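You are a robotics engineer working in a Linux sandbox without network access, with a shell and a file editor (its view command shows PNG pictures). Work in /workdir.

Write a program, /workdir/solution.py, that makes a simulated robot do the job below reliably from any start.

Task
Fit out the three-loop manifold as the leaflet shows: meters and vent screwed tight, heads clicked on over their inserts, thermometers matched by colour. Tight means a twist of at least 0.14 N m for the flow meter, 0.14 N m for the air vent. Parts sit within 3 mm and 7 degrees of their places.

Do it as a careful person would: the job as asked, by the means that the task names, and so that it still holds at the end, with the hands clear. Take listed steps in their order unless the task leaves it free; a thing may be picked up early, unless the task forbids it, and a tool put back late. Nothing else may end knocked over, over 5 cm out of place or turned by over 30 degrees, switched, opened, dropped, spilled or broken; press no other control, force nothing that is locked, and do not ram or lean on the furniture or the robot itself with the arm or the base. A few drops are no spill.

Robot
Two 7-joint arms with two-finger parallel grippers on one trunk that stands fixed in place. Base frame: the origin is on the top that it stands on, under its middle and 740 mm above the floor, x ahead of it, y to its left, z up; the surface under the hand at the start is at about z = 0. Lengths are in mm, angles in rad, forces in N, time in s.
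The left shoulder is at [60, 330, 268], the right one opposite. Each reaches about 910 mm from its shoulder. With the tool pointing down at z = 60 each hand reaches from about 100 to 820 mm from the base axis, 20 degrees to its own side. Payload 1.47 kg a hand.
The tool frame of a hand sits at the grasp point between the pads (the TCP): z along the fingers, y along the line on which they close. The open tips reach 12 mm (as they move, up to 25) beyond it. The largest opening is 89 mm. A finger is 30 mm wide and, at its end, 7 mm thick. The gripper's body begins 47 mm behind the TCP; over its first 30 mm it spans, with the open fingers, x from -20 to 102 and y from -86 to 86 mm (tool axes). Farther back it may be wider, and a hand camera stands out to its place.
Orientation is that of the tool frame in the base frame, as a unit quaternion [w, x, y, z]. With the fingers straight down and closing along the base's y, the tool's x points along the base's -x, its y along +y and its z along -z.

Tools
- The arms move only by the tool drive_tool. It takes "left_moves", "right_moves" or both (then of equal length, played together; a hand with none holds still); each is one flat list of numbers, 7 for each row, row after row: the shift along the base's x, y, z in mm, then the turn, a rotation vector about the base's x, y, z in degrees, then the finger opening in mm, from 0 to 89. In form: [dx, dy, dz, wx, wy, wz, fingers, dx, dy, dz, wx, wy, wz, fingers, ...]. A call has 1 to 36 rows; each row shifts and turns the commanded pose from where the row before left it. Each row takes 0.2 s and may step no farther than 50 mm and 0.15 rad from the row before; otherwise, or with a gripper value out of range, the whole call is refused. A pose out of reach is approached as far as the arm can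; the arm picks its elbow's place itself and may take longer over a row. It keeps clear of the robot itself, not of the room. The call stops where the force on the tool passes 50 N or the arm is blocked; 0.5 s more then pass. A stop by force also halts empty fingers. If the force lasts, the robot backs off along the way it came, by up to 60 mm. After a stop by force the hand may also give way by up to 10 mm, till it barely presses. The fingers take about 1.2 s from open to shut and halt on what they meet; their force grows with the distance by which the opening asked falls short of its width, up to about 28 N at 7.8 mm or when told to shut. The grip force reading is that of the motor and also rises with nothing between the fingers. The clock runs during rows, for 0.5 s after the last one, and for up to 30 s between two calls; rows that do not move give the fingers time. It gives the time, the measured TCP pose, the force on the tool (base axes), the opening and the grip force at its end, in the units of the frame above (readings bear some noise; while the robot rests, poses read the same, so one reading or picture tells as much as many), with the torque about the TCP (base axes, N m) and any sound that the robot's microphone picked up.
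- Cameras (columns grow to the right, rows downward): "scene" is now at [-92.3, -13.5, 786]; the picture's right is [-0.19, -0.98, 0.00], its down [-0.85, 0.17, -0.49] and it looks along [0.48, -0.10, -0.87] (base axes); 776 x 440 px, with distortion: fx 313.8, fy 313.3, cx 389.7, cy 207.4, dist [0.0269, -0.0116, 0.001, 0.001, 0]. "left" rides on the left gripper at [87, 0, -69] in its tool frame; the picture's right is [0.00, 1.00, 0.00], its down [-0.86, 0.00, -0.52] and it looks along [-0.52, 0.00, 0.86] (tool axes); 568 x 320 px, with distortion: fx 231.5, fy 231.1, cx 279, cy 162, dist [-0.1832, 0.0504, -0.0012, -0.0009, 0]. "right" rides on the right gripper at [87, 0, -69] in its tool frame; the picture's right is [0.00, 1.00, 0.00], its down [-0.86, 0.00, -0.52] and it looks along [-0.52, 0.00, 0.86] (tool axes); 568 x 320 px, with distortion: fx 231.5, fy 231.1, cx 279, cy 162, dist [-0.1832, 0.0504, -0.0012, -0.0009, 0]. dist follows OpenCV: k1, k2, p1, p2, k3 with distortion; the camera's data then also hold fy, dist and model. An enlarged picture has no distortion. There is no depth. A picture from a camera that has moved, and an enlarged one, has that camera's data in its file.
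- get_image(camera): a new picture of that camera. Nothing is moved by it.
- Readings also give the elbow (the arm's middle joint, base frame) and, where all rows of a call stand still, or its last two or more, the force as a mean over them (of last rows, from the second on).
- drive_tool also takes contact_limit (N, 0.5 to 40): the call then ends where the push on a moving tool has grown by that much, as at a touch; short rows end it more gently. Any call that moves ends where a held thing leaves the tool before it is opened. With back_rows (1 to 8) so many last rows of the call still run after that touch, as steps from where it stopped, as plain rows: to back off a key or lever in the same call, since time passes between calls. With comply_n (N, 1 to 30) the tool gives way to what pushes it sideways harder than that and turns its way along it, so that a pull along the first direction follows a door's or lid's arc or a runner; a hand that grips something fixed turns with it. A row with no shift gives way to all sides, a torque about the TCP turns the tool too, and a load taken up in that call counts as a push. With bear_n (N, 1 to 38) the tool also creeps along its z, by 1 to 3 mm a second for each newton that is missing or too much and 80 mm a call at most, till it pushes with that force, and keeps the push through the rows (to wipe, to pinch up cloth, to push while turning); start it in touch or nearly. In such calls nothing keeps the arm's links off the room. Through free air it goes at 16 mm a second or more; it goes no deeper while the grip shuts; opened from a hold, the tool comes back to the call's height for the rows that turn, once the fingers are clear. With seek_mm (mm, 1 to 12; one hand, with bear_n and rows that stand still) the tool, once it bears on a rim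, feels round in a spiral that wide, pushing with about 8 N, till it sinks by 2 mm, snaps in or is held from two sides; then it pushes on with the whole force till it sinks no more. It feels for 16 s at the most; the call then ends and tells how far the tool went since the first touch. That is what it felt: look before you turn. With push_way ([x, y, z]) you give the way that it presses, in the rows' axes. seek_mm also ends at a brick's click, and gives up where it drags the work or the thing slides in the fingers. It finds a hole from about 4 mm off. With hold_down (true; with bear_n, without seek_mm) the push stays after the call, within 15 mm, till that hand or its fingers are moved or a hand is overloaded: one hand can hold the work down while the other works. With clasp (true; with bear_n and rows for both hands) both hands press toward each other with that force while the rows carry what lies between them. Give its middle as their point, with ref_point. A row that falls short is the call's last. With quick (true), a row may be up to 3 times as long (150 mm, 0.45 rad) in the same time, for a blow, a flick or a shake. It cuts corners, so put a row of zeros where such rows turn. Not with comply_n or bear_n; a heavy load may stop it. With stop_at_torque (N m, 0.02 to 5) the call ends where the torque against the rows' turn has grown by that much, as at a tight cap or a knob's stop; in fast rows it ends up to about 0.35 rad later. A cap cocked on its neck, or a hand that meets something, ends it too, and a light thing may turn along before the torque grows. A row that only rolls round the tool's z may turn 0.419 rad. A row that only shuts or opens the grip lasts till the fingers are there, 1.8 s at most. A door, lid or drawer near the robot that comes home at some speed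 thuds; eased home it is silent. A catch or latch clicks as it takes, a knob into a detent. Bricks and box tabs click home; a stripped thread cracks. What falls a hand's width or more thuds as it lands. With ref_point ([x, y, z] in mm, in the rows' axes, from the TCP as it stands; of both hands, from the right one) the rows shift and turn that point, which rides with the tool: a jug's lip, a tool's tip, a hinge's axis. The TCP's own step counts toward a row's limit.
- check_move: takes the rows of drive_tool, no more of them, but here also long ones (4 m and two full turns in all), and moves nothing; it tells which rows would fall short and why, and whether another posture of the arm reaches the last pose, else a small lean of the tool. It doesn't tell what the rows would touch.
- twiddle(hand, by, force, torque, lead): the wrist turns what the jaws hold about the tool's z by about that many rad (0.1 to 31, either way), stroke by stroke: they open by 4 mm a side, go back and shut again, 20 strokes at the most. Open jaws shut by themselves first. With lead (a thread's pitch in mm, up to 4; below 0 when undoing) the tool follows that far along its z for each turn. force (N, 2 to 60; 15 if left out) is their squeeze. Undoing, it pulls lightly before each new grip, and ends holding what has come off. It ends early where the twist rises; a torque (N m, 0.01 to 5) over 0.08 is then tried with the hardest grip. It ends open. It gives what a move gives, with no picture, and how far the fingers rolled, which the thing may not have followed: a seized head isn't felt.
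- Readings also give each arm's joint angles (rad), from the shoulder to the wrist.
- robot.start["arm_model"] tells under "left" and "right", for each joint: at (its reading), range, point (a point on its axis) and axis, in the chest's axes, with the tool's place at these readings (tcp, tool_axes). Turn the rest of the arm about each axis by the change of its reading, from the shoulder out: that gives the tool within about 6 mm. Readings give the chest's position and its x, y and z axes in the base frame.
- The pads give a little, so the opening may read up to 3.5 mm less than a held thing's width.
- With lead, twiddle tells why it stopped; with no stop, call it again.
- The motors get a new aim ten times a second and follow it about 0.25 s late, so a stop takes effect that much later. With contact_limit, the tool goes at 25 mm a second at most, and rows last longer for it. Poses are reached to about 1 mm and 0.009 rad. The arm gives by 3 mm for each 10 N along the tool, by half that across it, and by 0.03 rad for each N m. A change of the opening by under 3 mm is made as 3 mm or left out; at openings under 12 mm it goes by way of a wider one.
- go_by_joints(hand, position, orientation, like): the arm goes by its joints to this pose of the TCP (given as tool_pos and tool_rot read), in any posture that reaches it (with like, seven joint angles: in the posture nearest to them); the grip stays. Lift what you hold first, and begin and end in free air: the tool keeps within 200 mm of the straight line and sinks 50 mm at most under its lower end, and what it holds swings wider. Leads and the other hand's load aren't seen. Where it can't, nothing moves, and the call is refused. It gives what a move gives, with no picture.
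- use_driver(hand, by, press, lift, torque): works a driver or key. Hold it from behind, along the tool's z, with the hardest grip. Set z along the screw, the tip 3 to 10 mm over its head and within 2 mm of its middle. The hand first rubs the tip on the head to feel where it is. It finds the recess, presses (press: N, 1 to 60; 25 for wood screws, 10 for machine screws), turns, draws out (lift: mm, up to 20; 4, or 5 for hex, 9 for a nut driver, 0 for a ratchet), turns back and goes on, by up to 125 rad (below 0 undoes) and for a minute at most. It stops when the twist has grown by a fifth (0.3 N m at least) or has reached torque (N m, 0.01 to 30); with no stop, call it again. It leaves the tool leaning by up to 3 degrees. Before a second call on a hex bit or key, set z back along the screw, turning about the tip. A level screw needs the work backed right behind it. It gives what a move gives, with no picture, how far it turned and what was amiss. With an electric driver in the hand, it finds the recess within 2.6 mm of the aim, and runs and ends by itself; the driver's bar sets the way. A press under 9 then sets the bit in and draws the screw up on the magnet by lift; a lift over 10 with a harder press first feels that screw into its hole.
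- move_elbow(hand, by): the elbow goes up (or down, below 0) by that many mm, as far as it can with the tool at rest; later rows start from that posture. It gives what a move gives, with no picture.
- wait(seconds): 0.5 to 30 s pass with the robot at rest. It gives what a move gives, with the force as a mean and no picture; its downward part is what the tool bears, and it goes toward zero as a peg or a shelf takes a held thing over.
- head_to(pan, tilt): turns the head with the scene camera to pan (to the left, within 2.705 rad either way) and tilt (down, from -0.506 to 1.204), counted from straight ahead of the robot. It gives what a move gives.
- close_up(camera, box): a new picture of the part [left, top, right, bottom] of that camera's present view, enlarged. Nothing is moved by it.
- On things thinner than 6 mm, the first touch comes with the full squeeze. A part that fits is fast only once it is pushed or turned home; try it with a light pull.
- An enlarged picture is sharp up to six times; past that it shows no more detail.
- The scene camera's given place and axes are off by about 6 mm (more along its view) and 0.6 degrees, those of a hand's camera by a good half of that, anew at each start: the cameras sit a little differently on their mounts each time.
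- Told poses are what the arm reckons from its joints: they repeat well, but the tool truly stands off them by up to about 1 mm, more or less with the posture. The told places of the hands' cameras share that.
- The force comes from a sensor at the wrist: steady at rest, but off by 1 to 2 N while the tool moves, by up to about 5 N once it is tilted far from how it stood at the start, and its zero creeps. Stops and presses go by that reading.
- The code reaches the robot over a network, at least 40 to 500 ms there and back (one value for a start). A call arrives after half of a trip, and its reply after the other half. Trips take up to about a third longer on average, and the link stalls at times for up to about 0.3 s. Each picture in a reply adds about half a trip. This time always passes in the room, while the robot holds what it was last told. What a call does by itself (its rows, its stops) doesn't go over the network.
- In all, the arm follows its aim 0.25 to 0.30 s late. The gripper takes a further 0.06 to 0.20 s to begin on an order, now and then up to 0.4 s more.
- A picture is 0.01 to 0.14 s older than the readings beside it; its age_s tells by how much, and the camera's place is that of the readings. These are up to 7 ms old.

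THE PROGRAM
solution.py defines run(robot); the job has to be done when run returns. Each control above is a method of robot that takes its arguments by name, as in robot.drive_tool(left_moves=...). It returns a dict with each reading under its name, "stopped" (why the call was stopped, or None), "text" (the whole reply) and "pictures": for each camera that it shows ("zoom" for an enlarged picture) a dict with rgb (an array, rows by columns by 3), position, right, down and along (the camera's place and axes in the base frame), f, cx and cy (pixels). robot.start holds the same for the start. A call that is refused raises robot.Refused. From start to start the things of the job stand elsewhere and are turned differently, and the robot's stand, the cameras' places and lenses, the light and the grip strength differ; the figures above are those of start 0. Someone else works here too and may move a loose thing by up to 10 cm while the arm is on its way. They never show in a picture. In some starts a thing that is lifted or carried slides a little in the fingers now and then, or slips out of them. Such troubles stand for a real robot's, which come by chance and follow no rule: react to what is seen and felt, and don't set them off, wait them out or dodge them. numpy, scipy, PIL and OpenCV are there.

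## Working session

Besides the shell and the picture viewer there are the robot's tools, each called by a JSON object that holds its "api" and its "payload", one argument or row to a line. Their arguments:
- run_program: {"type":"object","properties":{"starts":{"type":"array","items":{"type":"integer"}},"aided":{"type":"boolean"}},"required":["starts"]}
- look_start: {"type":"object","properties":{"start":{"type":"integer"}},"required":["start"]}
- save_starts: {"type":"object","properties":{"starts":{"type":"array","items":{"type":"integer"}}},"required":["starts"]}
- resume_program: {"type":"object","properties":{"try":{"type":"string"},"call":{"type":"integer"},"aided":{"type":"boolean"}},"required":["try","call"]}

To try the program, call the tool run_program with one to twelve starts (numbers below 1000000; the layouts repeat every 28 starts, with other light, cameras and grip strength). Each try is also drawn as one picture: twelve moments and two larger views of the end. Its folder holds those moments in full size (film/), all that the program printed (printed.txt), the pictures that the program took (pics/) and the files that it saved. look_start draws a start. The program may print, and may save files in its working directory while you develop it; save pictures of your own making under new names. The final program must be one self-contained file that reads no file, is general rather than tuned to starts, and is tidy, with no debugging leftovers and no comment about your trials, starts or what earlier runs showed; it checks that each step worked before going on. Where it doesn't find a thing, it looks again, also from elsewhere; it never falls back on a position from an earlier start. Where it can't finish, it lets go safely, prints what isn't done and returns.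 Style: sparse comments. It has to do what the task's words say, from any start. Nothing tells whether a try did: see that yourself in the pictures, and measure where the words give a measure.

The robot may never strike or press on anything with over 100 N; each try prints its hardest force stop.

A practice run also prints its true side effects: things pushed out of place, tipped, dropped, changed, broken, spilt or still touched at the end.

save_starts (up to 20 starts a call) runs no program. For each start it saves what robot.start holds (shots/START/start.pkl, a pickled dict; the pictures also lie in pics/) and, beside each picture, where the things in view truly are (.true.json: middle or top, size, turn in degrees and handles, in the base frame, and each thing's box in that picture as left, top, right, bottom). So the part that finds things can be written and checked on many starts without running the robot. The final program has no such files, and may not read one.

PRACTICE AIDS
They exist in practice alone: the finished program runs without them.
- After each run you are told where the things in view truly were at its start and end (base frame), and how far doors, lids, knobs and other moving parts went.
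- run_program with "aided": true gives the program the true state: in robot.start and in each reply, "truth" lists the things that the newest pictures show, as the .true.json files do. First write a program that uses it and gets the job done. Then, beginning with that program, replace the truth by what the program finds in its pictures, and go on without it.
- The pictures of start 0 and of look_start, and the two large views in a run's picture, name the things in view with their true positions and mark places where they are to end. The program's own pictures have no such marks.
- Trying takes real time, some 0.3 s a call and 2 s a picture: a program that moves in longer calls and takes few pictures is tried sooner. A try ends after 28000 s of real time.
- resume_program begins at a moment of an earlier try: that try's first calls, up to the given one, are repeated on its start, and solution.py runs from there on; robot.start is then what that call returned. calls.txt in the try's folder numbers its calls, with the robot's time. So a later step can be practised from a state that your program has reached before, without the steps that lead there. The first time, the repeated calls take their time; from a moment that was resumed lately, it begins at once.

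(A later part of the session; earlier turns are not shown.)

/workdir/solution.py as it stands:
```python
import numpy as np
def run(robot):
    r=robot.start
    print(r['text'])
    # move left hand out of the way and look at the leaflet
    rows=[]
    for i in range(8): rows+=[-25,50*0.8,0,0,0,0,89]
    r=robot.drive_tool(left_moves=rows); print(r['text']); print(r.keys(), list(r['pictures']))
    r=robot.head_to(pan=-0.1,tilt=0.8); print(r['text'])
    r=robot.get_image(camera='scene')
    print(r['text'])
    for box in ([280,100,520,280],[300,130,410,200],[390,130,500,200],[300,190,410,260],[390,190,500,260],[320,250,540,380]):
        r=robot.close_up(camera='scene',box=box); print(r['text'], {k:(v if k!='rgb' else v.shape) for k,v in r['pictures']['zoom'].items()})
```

{"api": "run_program", "payload": {
  "starts": [0],
  "aided": true
}}

```text
start 0: the program ran to its end; ended at 5 s after 9 calls; force stops 0; side effects: none; picture: runs/004_start0/film.png
truly, at the start (base frame, mm): valve insert middle [181.0, 126.0, 15.0], turned 15.0 degrees; valve insert middle [241.0, 62.0, 15.0], turned -57.0 degrees; valve insert middle [320.0, 108.0, 15.0], turned 39.0 degrees; blue thermometer middle [122.0, 124.0, 18.0], turned -131.0 degrees; red thermometer middle [370.0, 260.0, 22.0], turned -77.0 degrees; actuator head middle [407.0, -716.0, 20.0], turned -52.0 degrees; flow meter middle [131.0, -534.0, 14.0], turned 174.0 degrees; actuator head middle [245.0, -581.0, 20.0], turned -147.0 degrees; flow meter middle [250.0, -444.0, 14.0], turned 73.0 degrees; actuator head middle [371.0, -602.0, 20.0], turned 159.0 degrees; air vent middle [401.0, -533.0, 16.0], turned -87.0 degrees; manifold leaflet middle [593.0, -79.0, 133.0], turned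 -91.0 degrees; valve holder middle [347.0, 224.0, 12.0], turned -77.0 degrees; meter holder middle [298.0, -493.0, 12.0], turned -88.0 degrees
truly, at the end (base frame, mm): valve insert middle [181.0, 126.0, 15.0], turned 15.0 degrees; valve insert middle [241.0, 62.0, 15.0], turned -57.0 degrees; valve insert middle [320.0, 108.0, 15.0], turned 39.0 degrees; blue thermometer middle [122.0, 124.0, 18.0], turned -131.0 degrees; red thermometer middle [370.0, 260.0, 22.0], turned -77.0 degrees; actuator head middle [407.0, -716.0, 20.0], turned -52.0 degrees; flow meter middle [131.0, -534.0, 14.0], turned 174.0 degrees; actuator head middle [245.0, -581.0, 20.0], turned -147.0 degrees; flow meter middle [250.0, -444.0, 14.0], turned 73.0 degrees; actuator head middle [371.0, -602.0, 20.0], turned 159.0 degrees; flow meter middle [326.0, -492.0, 45.0], turned -88.0 degrees; air vent middle [401.0, -533.0, 16.0], turned -87.0 degrees; valve holder middle [347.0, 224.0, 12.0], turned -77.0 degrees; staple carton middle [570.0, 300.0, 35.0], turned -78.0 degrees; meter holder middle [298.0, -493.0, 12.0], turned -88.0 degrees
2, 292.0, 325.8]
left_tool_rot: [0.0, -0.001, 1.0, 0.0]
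left_ft_force: [0.3, 0.1, 0.1]
left_torque: [-0.01, 0.04, 0.0]
left_finger_gap: 88.8
left_grip_force: 0.2
left_joint angles: [0.429, -0.967, -0.134, 2.478, -0.11, 1.627, -2.794]
left_elbow: [-130.0, 424.9, 477.1]
right_tool_pos: [68.1, -730.3, 306.6]
right_tool_rot: [0.0, 0.0, 1.0, 0.0]
right_ft_force: [-0.1, 0.0, 0.1]
right_torque: [0.01, -0.02, 0.0]
right_finger_gap: 88.8
right_grip_force: 0.1
right_joint angles: [-1.531, -0.265, -0.017, 2.091, -0.005, 1.316, 1.595]
right_elbow: [57.9, -303.9, 564.9]
chest position: [-0.1, -0.1, 268.0]
chest axes: [[1.0, 0.0, 0.0], [0.0, 1.0, 0.0], [0.0, 0.0, 1.0]]
head pan, tilt: [-0.099, 0.798]
taken
2.46 times; it has an f, cx and cy of its own {'position': array([-75.6,  -8.4, 805.9]), 'right': array([-0.0988, -0.9951,  0.    ]), 'down': array([-0.7122,  0.0707, -0.6984]), 'along': array([ 0.695 , -0.069 , -0.7157]), 'f': 771.9, 'cx': 363.2, 'cy': 263.9, 'age_s': 0.043, 'rgb': (443, 776, 3)}
6.32 times; it has an f, cx and cy of its own {'position': array([-75.6,  -8.4, 805.9]), 'right': array([-0.0988, -0.9951,  0.    ]), 'down': array([-0.7122,  0.0707, -0.6984]), 'along': array([ 0.695 , -0.069 , -0.7157]), 'f': 1982.7, 'cx': 606.8, 'cy': 489.3, 'age_s': 0.043, 'rgb': (443, 776, 3)}
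6.32 times; it has an f, cx and cy of its own {'position': array([-75.6,  -8.4, 805.9]), 'right': array([-0.0988, -0.9951,  0.    ]), 'down': array([-0.7122,  0.0707, -0.6984]), 'along': array([ 0.695 , -0.069 , -0.7157]), 'f': 1982.7, 'cx': 40.0, 'cy': 489.3, 'age_s': 0.021, 'rgb': (443, 776, 3)}
6.32 times; it has an f, cx and cy of its own {'position': array([-75.6,  -8.4, 805.9]), 'right': array([-0.0988, -0.9951,  0.    ]), 'down': array([-0.7122,  0.0707, -0.6984]), 'along': array([ 0.695 , -0.069 , -0.7157]), 'f': 1982.7, 'cx': 606.8, 'cy': 110.3, 'age_s': 0.021, 'rgb': (443, 776, 3)}
6.31 times; it has an f, cx and cy of its own {'position': array([-75.6,  -8.4, 805.9]), 'right': array([-0.0988, -0.9951,  0.    ]), 'down': array([-0.7122,  0.0707, -0.6984]), 'along': array([ 0.695 , -0.069 , -0.7157]), 'f': 1980.3, 'cx': 40.5, 'cy': 110.1, 'age_s': 0.031, 'rgb': (443, 776, 3)}
3.43 times; it has an f, cx and cy of its own {'position': array([-75.6,  -8.4, 805.9]), 'right': array([-0.0988, -0.9951,  0.    ]), 'down': array([-0.7122,  0.0707, -0.6984]), 'along': array([ 0.695 , -0.069 , -0.7157]), 'f': 1076.3, 'cx': 251.5, 'cy': -145.1, 'age_s': 0.042, 'rgb': (443, 776, 3)}
```

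```bash
cd /workdir; ls -R runs/004_start0; cat runs/004_start0/calls.txt; head -60 runs/004_start0/printed.txt
```

```text
runs/004_start0:
calls.txt
film
film.png
pics
printed.txt
solution.py

runs/004_start0/film:
00_0s.png
01_0s.png
02_0s.png
03_4s.png
04_4s.png
05_4s.png
06_4s.png
07_4s.png
08_4s.png
09_5s.png
10_5s.png
11_5s.png

runs/004_start0/pics:
000_left.json
000_left.png
000_right.json
000_right.png
000_scene.json
000_scene.png
003_scene.json
003_scene.png
004_zoom.json
004_zoom.png
005_zoom.json
005_zoom.png
006_zoom.json
006_zoom.png
007_zoom.json
007_zoom.png
008_zoom.json
008_zoom.png
009_zoom.json
009_zoom.png
1 3.0 s drive_tool
2 4.2 s head_to
3 4.3 s get_image
4 4.4 s close_up
5 4.5 s close_up
6 4.6 s close_up
7 4.7 s close_up
8 4.8 s close_up
9 4.9 s close_up
t: 0.0
left_tool_pos: [461.7, -27.1, 325.7]
left_tool_rot: [0.0, -0.001, 1.0, 0.0]
left_ft_force: [0.0, 0.0, 0.0]
left_torque: [0.0, 0.0, 0.0]
left_finger_gap: 88.8
left_grip_force: 0.1
left_joint angles: [0.565, 0.211, 0.187, 1.503, -0.04, 1.431, -2.388]
left_elbow: [148.8, 262.2, 543.9]
right_tool_pos: [68.5, -730.2, 306.6]
right_tool_rot: [0.0, 0.0, 1.0, 0.0]
right_ft_force: [0.0, 0.0, 0.0]
right_torque: [0.0, 0.0, 0.0]
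right_finger_gap: 88.8
right_grip_force: 0.0
right_joint angles: [-1.531, -0.267, -0.017, 2.091, -0.005, 1.316, 1.595]
right_elbow: [57.9, -303.9, 564.9]
chest position: [-0.1, -0.1, 268.0]
chest axes: [[1.0, 0.0004, 0.0], [-0.0004, 1.0, 0.0], [0.0, 0.0, 1.0]]
head pan, tilt: [-0.195, 1.054]
t: 3.0
left_tool_pos: [262.2, 292.0, 325.7]
left_tool_rot: [0.0, -0.001, 1.0, 0.0]
left_ft_force: [0.1, 0.0, 0.0]
left_torque: [-0.01, 0.02, 0.0]
left_finger_gap: 88.8
left_grip_force: 0.0
left_joint angles: [0.429, -0.967, -0.134, 2.478, -0.11, 1.627, -2.794]
left_elbow: [-130.0, 424.9, 477.1]
right_tool_pos: [68.2, -730.2, 306.6]
right_tool_rot: [0.0, 0.0, 1.0, 0.0]
right_ft_force: [-0.2, -0.1, 0.1]
right_torque: [0.03, -0.03, 0.0]
right_finger_gap: 88.8
right_grip_force: 0.2
right_joint angles: [-1.531, -0.267, -0.017, 2.091, -0.005, 1.316, 1.595]
right_elbow: [57.9, -303.9, 564.9]
left joints allow a turn about the tool's z of: [2.094, -4.189]
chest position: [-0.1, -0.1, 268.0]
chest axes: [[1.0, 0.0, 0.0], [0.0, 1.0, 0.0], [0.0, 0.0, 1.0]]
head pan, tilt: [-0.195, 1.054]
dict_keys(['stopped', 'text', 't', 'left_tool_pos', 'left_tool_rot', 'left_ft_force', 'left_torque', 'left_finger_gap', 'left_grip_force', 'left_joint angles', 'left_elbow', 'right_tool_pos', 'right_tool_rot', 'right_ft_force', 'right_torque', 'right_finger_gap', 'right_grip_force', 'right_joint angles', 'right_elbow', "left joints allow a turn about the tool's z of", 'chest position', 'chest axes', 'head pan, tilt', 'truth', 'pictures']) []
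t: 4.2
left_tool_pos: [262.2, 292.0, 325.8]
left_tool_rot: [0.0, -0.001, 1.0, 0.0]
left_ft_force: [0.3, 0.1, 0.1]
left_torque: [-0.01, 0.04, 0.0]
left_finger_gap: 88.8
left_grip_force: 0.2
left_joint angles: [0.429, -0.967, -0.134, 2.478, -0.11, 1.627, -2.794]
left_elbow: [-130.0, 424.9, 477.1]
right_tool_pos: [68.1, -730.3, 306.6]
right_tool_rot: [0.0, 0.0, 1.0, 0.0]
right_ft_force: [-0.1, 0.0, 0.1]
right_torque: [0.01, -0.02, 0.0]
right_finger_gap: 88.8
right_grip_force: 0.1
right_joint angles: [-1.531, -0.265, -0.017, 2.091, -0.005, 1.316, 1.595]
right_elbow: [57.9, -303.9, 564.9]
chest position: [-0.1, -0.1, 268.0]
```

View /workdir/runs/004_start0/film.png

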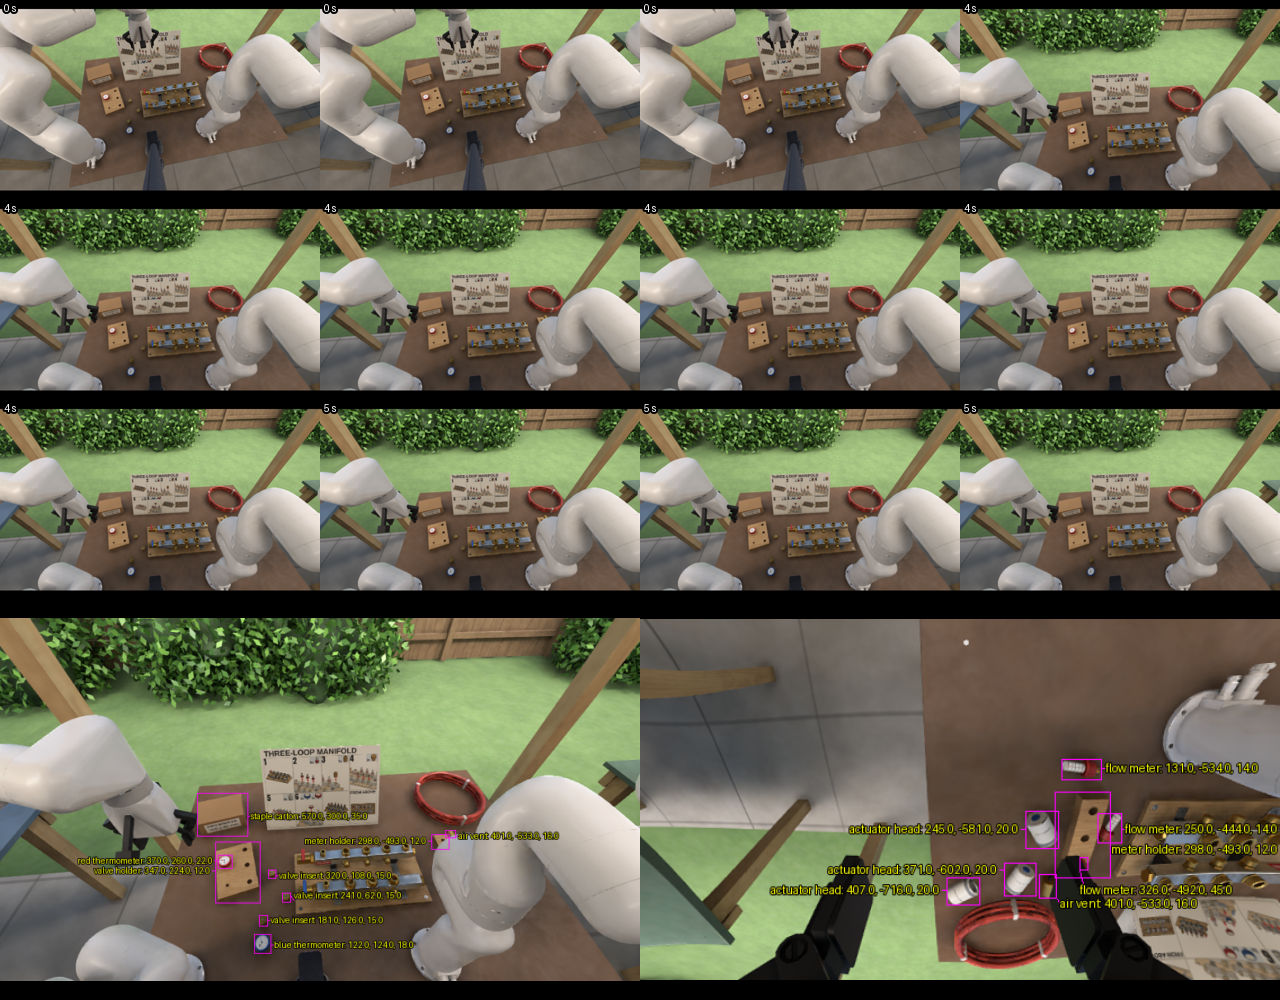

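View /workdir/runs/004_start0/pics/004_zoom.png

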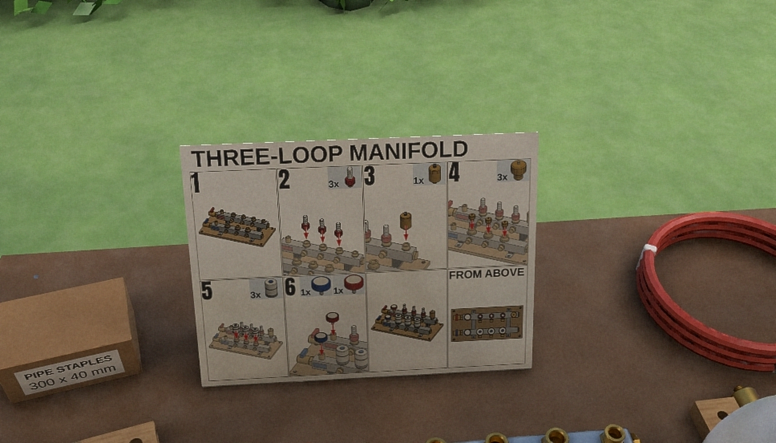

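```bash
cd /workdir; cat > mont.py <<'E'
import sys,cv2,numpy as np
out,cols=sys.argv[1],int(sys.argv[2]); fs=sys.argv[3:]
sc=1.0
if fs[0].startswith('x'): sc=float(fs[0][1:]); fs=fs[1:]
ims=[cv2.imread(f) for f in fs]
ims=[cv2.resize(i,None,fx=sc,fy=sc,interpolation=cv2.INTER_AREA if sc<1 else cv2.INTER_CUBIC) for i in ims]
h=max(i.shape[0] for i in ims);w=max(i.shape[1] for i in ims)
rows=(len(ims)+cols-1)//cols
M=np.zeros((rows*h,cols*w,3),np.uint8)
for k,i in enumerate(ims):
    M[k//cols*h:k//cols*h+i.shape[0],k%cols*w:k%cols*w+i.shape[1]]=i
    cv2.putText(M,fs[k].split('/')[-1][:-4],(k%cols*w+3,k//cols*h+14),0,0.45,(0,255,255),1)
cv2.imwrite(out,M)
E
python3 mont.py /tmp/m.png 2 runs/004_start0/pics/00[5-8]_zoom.png
```

```text
(no output)
```

View /tmp/m.png

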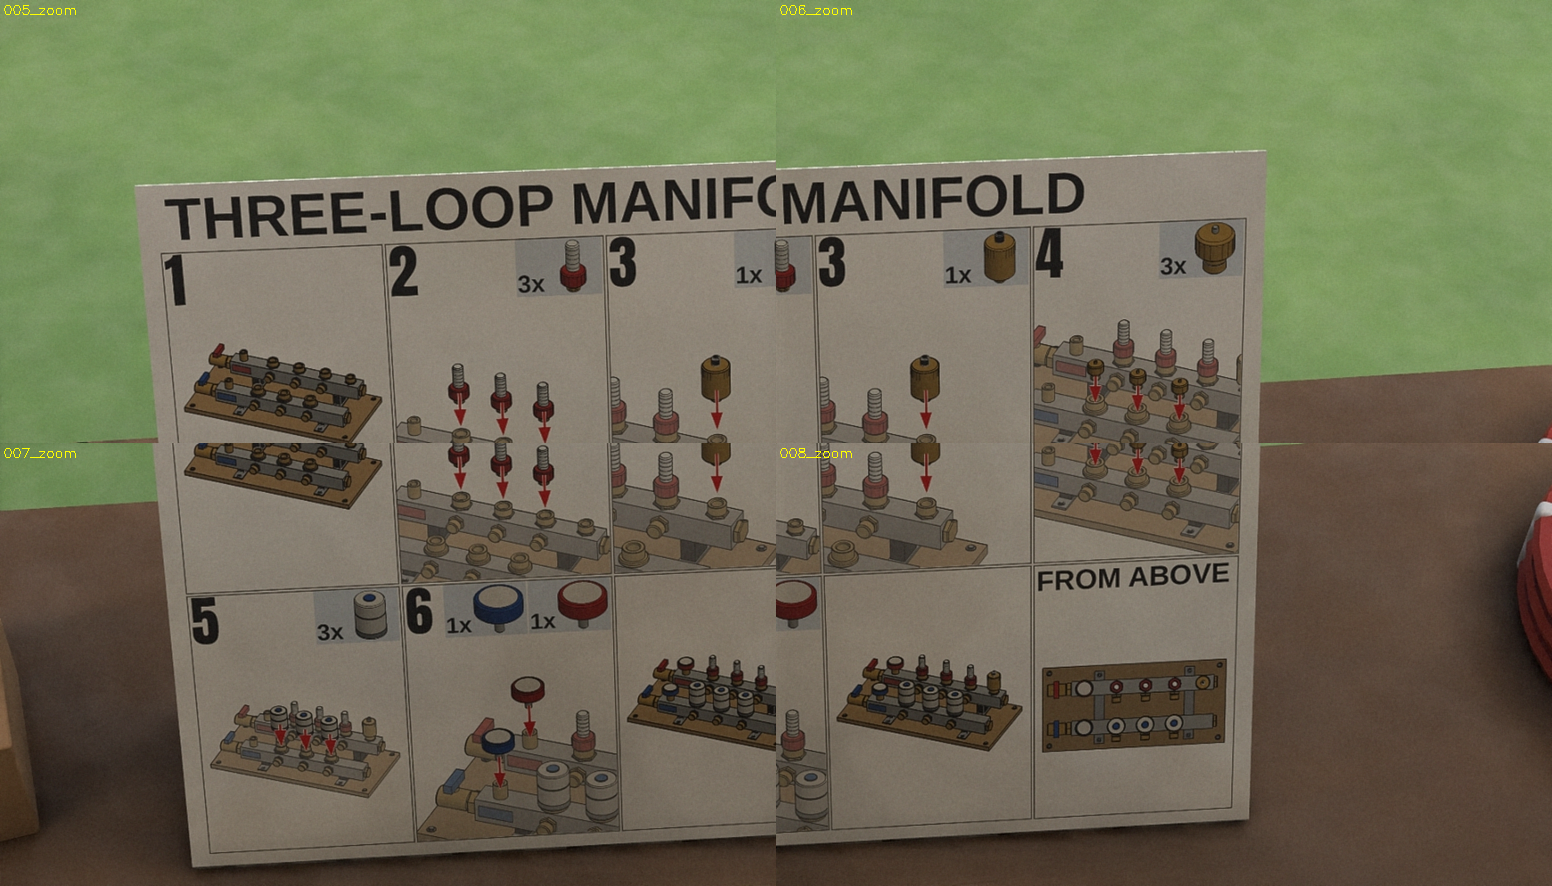

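```bash
cd /workdir; python3 - <<'E'
import pickle,cv2,numpy as np
ims=[]
for s in range(28):
    d=pickle.load(open(f'shots/{s}/start.pkl','rb'))
    im=d['pictures']['scene']['rgb'][:,:,::-1][20:340,170:640].copy()
    cv2.putText(im,str(s),(3,18),0,0.7,(0,255,255),2); ims.append(im)
for k in range(2):
    sub=ims[k*14:k*14+14]+[np.zeros_like(ims[0])]*2
    cv2.imwrite(f'/tmp/m{k}.png',np.vstack([np.hstack(sub[i*4:i*4+4]) for i in range(4)]))
E
```

```text
(no output)
```

View /tmp/m0.png

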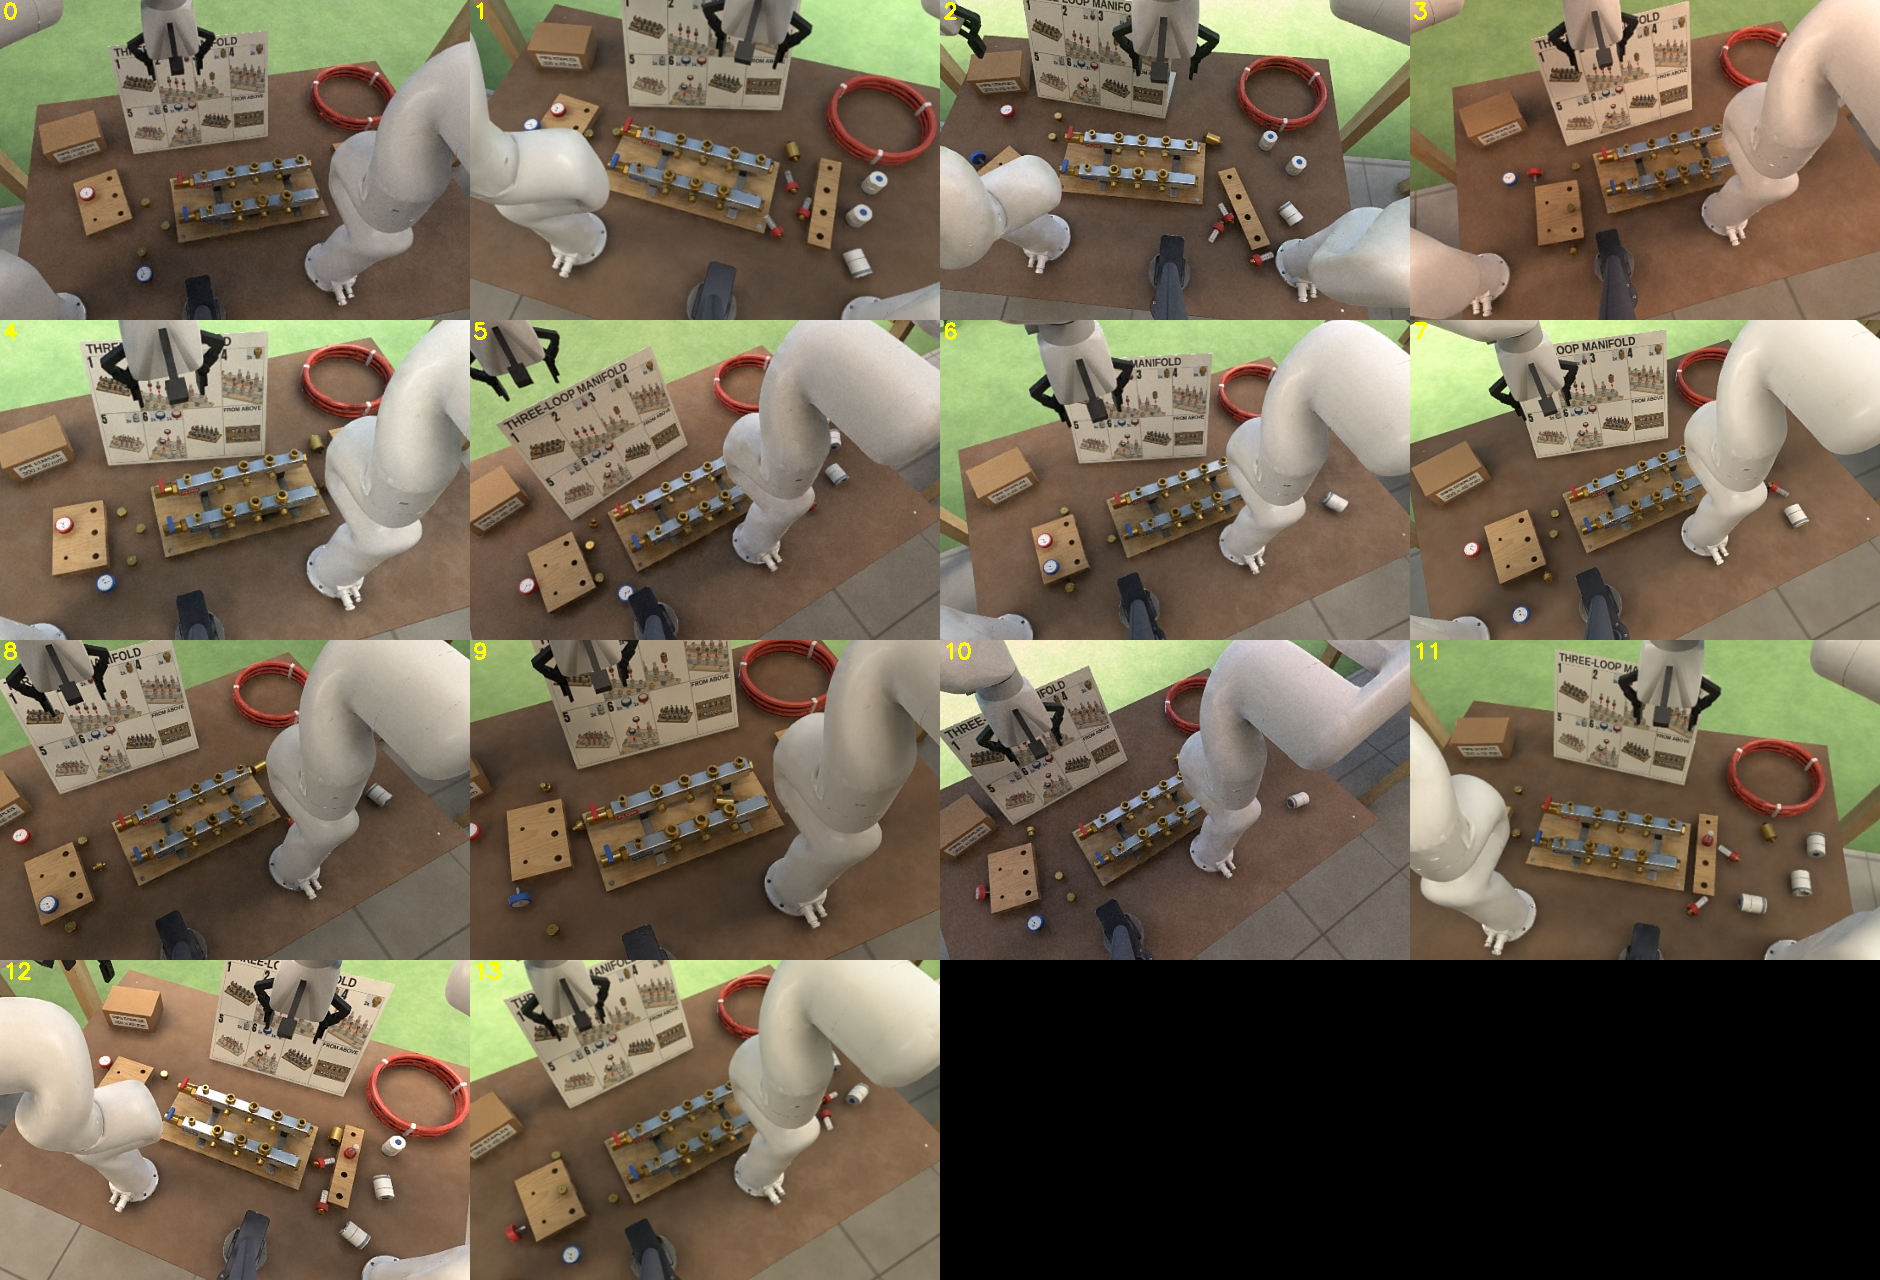

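View /tmp/m1.png

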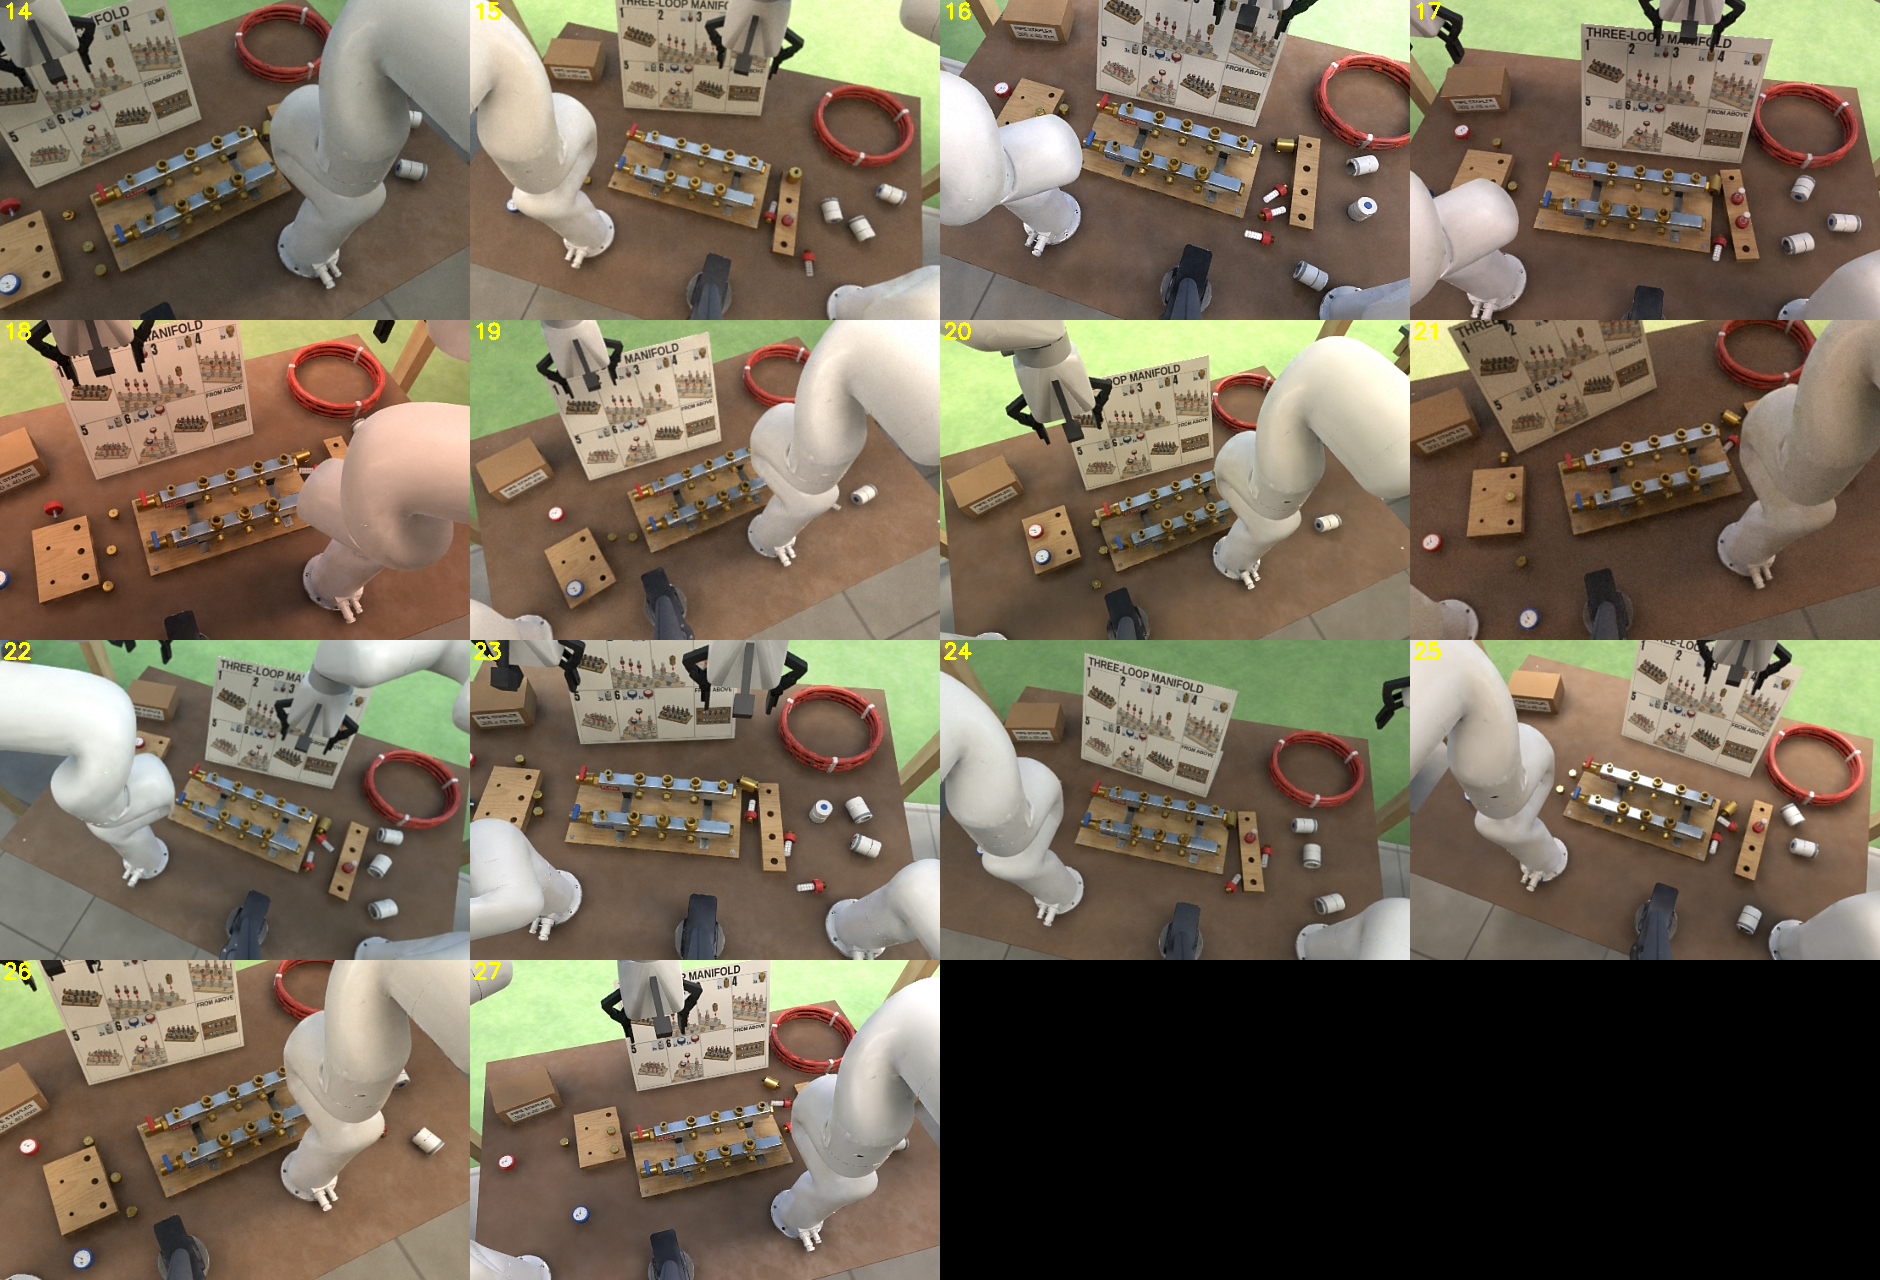

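```bash
mkdir -p /workdir/dev; cd /workdir; cat > dev/base0.py <<'E'
import numpy as np, pickle, time
from scipy.spatial.transform import Rotation as Rot
def unit(v):
    v=np.asarray(v,float); return v/np.linalg.norm(v)
def pose_of(r,h):
    w,x,y,z=r[h+'_tool_rot']
    return np.array(r[h+'_tool_pos'],float),Rot.from_quat([x,y,z,w]).as_matrix()
DOWN=np.diag([-1.,1,-1])
def Rz(a): return Rot.from_rotvec([0,0,np.radians(a)]).as_matrix()
def Ry(a): return Rot.from_rotvec([0,np.radians(a),0]).as_matrix()
def Rx(a): return Rot.from_rotvec([np.radians(a),0,0]).as_matrix()
CAMP=np.array([87.,0,-69]); CAMA=unit([-0.5167,0,0.8562])
class X:
    def __init__(s,robot):
        s.robot=robot; s.r=robot.start; s.gap={h:s.r[h+'_finger_gap'] for h in('left','right')}; s.log=[]
    def call(s,name,**k):
        t=time.time(); r=getattr(s.robot,name)(**k); s.dt=time.time()-t
        if 'left_tool_pos' in r: s.r=r
        return r
    def show(s,h,tag=''):
        r=s.r; print(tag,'t',r['t'],'dt %.1f'%s.dt,r[h+'_tool_pos'],r[h+'_tool_rot'],'F',r[h+'_ft_force'],'T',r[h+'_torque'],'gap',r[h+'_finger_gap'],r[h+'_grip_force'],'q',r[h+'_joint angles'],'stop',r['stopped'],[l for l in r['text'].split('\n') if not l.startswith(('left','right','chest','head p','t:'))])
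    def move(s,h,p=None,R=None,gap=None,step=45,**k):
        p0,R0=pose_of(s.r,h)
        p=p0 if p is None else np.array(p,float); R=R0 if R is None else R
        if gap is not None: s.gap[h]=gap
        w=Rot.from_matrix(R@R0.T).as_rotvec()
        n=int(max(1,np.ceil(np.linalg.norm(p-p0)/step),np.ceil(np.linalg.norm(w)/0.14)))
        row=list((p-p0)/n)+list(np.degrees(w)/n)+[min(89,s.gap[h])]
        while n>0:
            m=min(n,36); n-=m
            s.call('drive_tool',**{h+'_moves':[float(x) for x in row]*m},**k)
        s.show(h,'move err %s'%np.round(pose_of(s.r,h)[0]-p,1))
    def pic(s,cam,box=None,tag=''):
        r=s.call('get_image',camera=cam) if box is None else s.call('close_up',camera=cam,box=[float(b) for b in box])
        P=dict(list(r['pictures'].values())[0]); P['cam']=cam; P['tag']=tag; P['truth']=r.get('truth')
        P['tool']={h:pose_of(s.r,h) for h in('left','right')}; P['gap']={h:s.r[h+'_finger_gap'] for h in('left','right')}
        print('pic',tag,'dt %.1f'%s.dt,[k for k in r])
        s.log.append(P); return P
    def aim(s,h,tgt,R,dist,zoom=None,tag=''):
        p=np.array(tgt)-R@(CAMP+CAMA*dist)
        s.move(h,p,R)
        if zoom is None or zoom==1: return s.pic(h,tag=tag)
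        w,hh=568/zoom/2,320/zoom/2
        return s.pic(h,[279-w,162-hh,279+w,162+hh],tag)
    def save(s): pickle.dump(s.log,open('log.pkl','wb'))
E
cat dev/base0.py > solution.py; cat >> solution.py <<'E'
def run(robot):
    x=X(robot); h='right'
    x.call('head_to',pan=0.2,tilt=1.1)
    x.move('left',[200,600,380])
    # manifold
    x.aim(h,[300,170,50],Ry(31)@DOWN,380,1,'man')
    x.pic(h,[100,60,460,262],'manz')
    for y in (60,170,280):
        x.aim(h,[300,y,60],Ry(31)@DOWN,250,2,'man')
    for y in (60,170,280):
        x.aim(h,[300,y,60],Ry(-15)@DOWN,260,2,'man')
    x.move(h,[300,0,300],DOWN)
    for t in ([339,-111,14],[278,-154,14],[427,-100,16],[386,-298,27],[182,-282,20]):
        x.aim(h,t,Ry(31)@DOWN,230,5,'part')
    for t in ([386,-298,27],[427,-100,16],[339,-111,14]):
        x.aim(h,t,DOWN,260,5,'part')
    x.move(h,[300,-300,300],DOWN)
    h='left'
    x.move(h,[400,450,300],DOWN)
    for t in ([322,417,15],[348,350,15],[295,559,21],[362,519,22]):
        x.aim(h,t,Ry(31)@DOWN,230,5,'part')
    for t in ([322,417,15],[295,559,21]):
        x.aim(h,t,Ry(-20)@DOWN,260,6,'part')
    x.save()
E
```

```text
(no output)
```

{"api": "run_program", "payload": {
  "starts": [1],
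  "aided": true
}}

```text
start 1: the program ran to its end; ended at 49 s after 48 calls; force stops 0; side effects: none; picture: runs/005_start1/film.png
truly, at the start (base frame, mm): valve insert middle [322.0, 417.0, 15.0], turned -115.0 degrees; valve insert middle [348.0, 350.0, 15.0], turned -177.0 degrees; blue thermometer middle [295.0, 559.0, 21.0], turned -48.0 degrees; red thermometer middle [362.0, 519.0, 22.0], turned -94.0 degrees; actuator head middle [386.0, -298.0, 27.0], turned -114.0 degrees; flow meter middle [212.0, -92.0, 17.0], turned -66.0 degrees; actuator head middle [290.0, -270.0, 27.0], turned -95.0 degrees; flow meter middle [278.0, -154.0, 14.0], turned -100.0 degrees; actuator head middle [182.0, -282.0, 20.0], turned 31.0 degrees; flow meter middle [339.0, -111.0, 14.0], turned -64.0 degrees; air vent middle [427.0, -100.0, 16.0], turned -154.0 degrees; manifold leaflet middle [596.0, 179.0, 133.0], turned -75.0 degrees; staple carton middle [570.0, 600.0, 35.0], turned -78.0 degrees; valve holder middle [330.0, 491.0, 12.0], turned -94.0 degrees; meter holder middle [310.0, -195.0, 12.0], turned -90.0 degrees
truly, at the end (base frame, mm): valve insert middle [322.0, 417.0, 15.0], turned -115.0 degrees; valve insert middle [348.0, 350.0, 15.0], turned -177.0 degrees; blue thermometer middle [295.0, 559.0, 21.0], turned -48.0 degrees; red thermometer middle [362.0, 519.0, 22.0], turned -94.0 degrees; actuator head middle [386.0, -298.0, 27.0], turned -114.0 degrees; flow meter middle [212.0, -92.0, 17.0], turned -66.0 degrees; actuator head middle [290.0, -270.0, 27.0], turned -95.0 degrees; flow meter middle [278.0, -154.0, 14.0], turned -100.0 degrees; actuator head middle [182.0, -282.0, 20.0], turned 31.0 degrees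; flow meter middle [339.0, -111.0, 14.0], turned -64.0 degrees; air vent middle [427.0, -100.0, 16.0], turned -154.0 degrees; valve holder middle [330.0, 491.0, 12.0], turned -94.0 degrees; meter holder middle [310.0, -195.0, 12.0], turned -90.0 degrees; staple carton middle [570.0, 600.0, 35.0], turned -78.0 degrees; pipe coil middle [590.0, -300.0, 24.0], turned -90.0 degrees
0.1 q [-1.482, 0.682, 2.292, 2.63, -0.574, 1.07, -1.909] stop None []
pic part dt 0.4 ['stopped', 'text', '4.90 times; it has an f, cx and cy of its own', 'truth', 'pictures']
move err [0.6 1.2 1.1] t 34.3 dt 1.3 [300.6, -298.8, 301.1] [-0.003, -0.003, 1.0, -0.001] F [0.0, 0.2, 0.3] T [-0.02, -0.02, 0.01] gap 88.9 0.1 q [-1.852, 1.183, 2.517, 2.442, -0.581, 1.77, -2.25] stop None []
move err [-1.5  0.4 -0.1] t 36.9 dt 1.5 [398.5, 450.4, 299.9] [0.002, 0.0, 1.0, 0.0] F [-0.3, 0.0, 0.1] T [0.01, -0.04, 0.0] gap 88.9 0.2 q [-0.461, -0.412, 0.098, 2.234, 0.042, 1.314, 2.761] stop None []
move err [ 1.  -0.1  0.1] t 39.0 dt 1.1 [361.6, 416.9, 141.1] [-0.268, -0.002, 0.963, 0.001] F [0.2, -0.4, 0.4] T [0.06, -0.01, -0.03] gap 88.9 0.2 q [-0.428, 0.038, 0.225, 2.251, -0.113, 1.388, 2.998] stop None []
pic part dt 0.4 ['stopped', 'text', '4.90 times; it has an f, cx and cy of its own', 'truth', 'pictures']
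move err [-0.4  0.5 -0.1] t 40.4 dt 0.8 [386.2, 350.5, 140.9] [-0.267, 0.0, 0.964, -0.003] F [0.3, -0.5, 0.1] T [0.07, 0.01, -0.04] gap 88.9 0.1 q [0.476, 0.103, -0.536, 2.19, 0.021, 1.403, 3.06] stop None []
pic part dt 0.6 ['stopped', 'text', '4.90 times; it has an f, cx and cy of its own', 'truth', 'pictures']
move err [-0.1 -1.4  0.1] t 42.9 dt 1.4 [333.5, 557.6, 147.1] [-0.268, 0.0, 0.963, 0.001] F [0.6, -0.4, 0.1] T [0.06, 0.06, -0.03] gap 88.9 0.0 q [0.195, 0.133, -0.74, 2.169, -0.195, 1.344, 2.67] stop None []
pic part dt 0.3 ['stopped', 'text', '4.90 times; it has an f, cx and cy of its own', 'truth', 'pictures']
move err [ 0.6 -1.  -0.5] t 44.0 dt 0.7 [401.2, 518.0, 147.5] [-0.268, 0.0, 0.963, 0.001] F [0.3, -0.2, 0.3] T [0.03, 0.01, -0.01] gap 88.9 0.1 q [0.267, 0.298, -0.707, 1.988, -0.044, 1.415, 2.695] stop None []
pic part dt 0.4 ['stopped', 'text', '4.90 times; it has an f, cx and cy of its own', 'truth', 'pictures']
move err [12.3  9.6  2. ] t 47.0 dt 1.8 [237.3, 426.6, 145.2] [0.142, 0.001, 0.99, 0.001] F [0.0, 0.3, -0.2] T [-0.04, -0.02, 0.0] gap 88.9 0.1 q [-0.089, -1.651, -0.773, 3.157, -0.75, 1.358, 3.061] stop None []
pic part dt 0.7 ['stopped', 'text', '5.90 times; it has an f, cx and cy of its own', 'truth', 'pictures']
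move err [ 0.  -0.6  0. ] t 49.3 dt 1.4 [198.0, 558.4, 149.2] [0.173, -0.001, 0.985, -0.002] F [-0.2, 0.3, -0.1] T [-0.03, -0.05, 0.0] gap 88.9 0.1 q [-0.194, -1.466, -1.126, 2.882, -0.963, 1.267, 2.693] stop None []
pic part dt 0.4 ['stopped', 'text', '5.90 times; it has an f, cx and cy of its own', 'truth', 'pictures']
```

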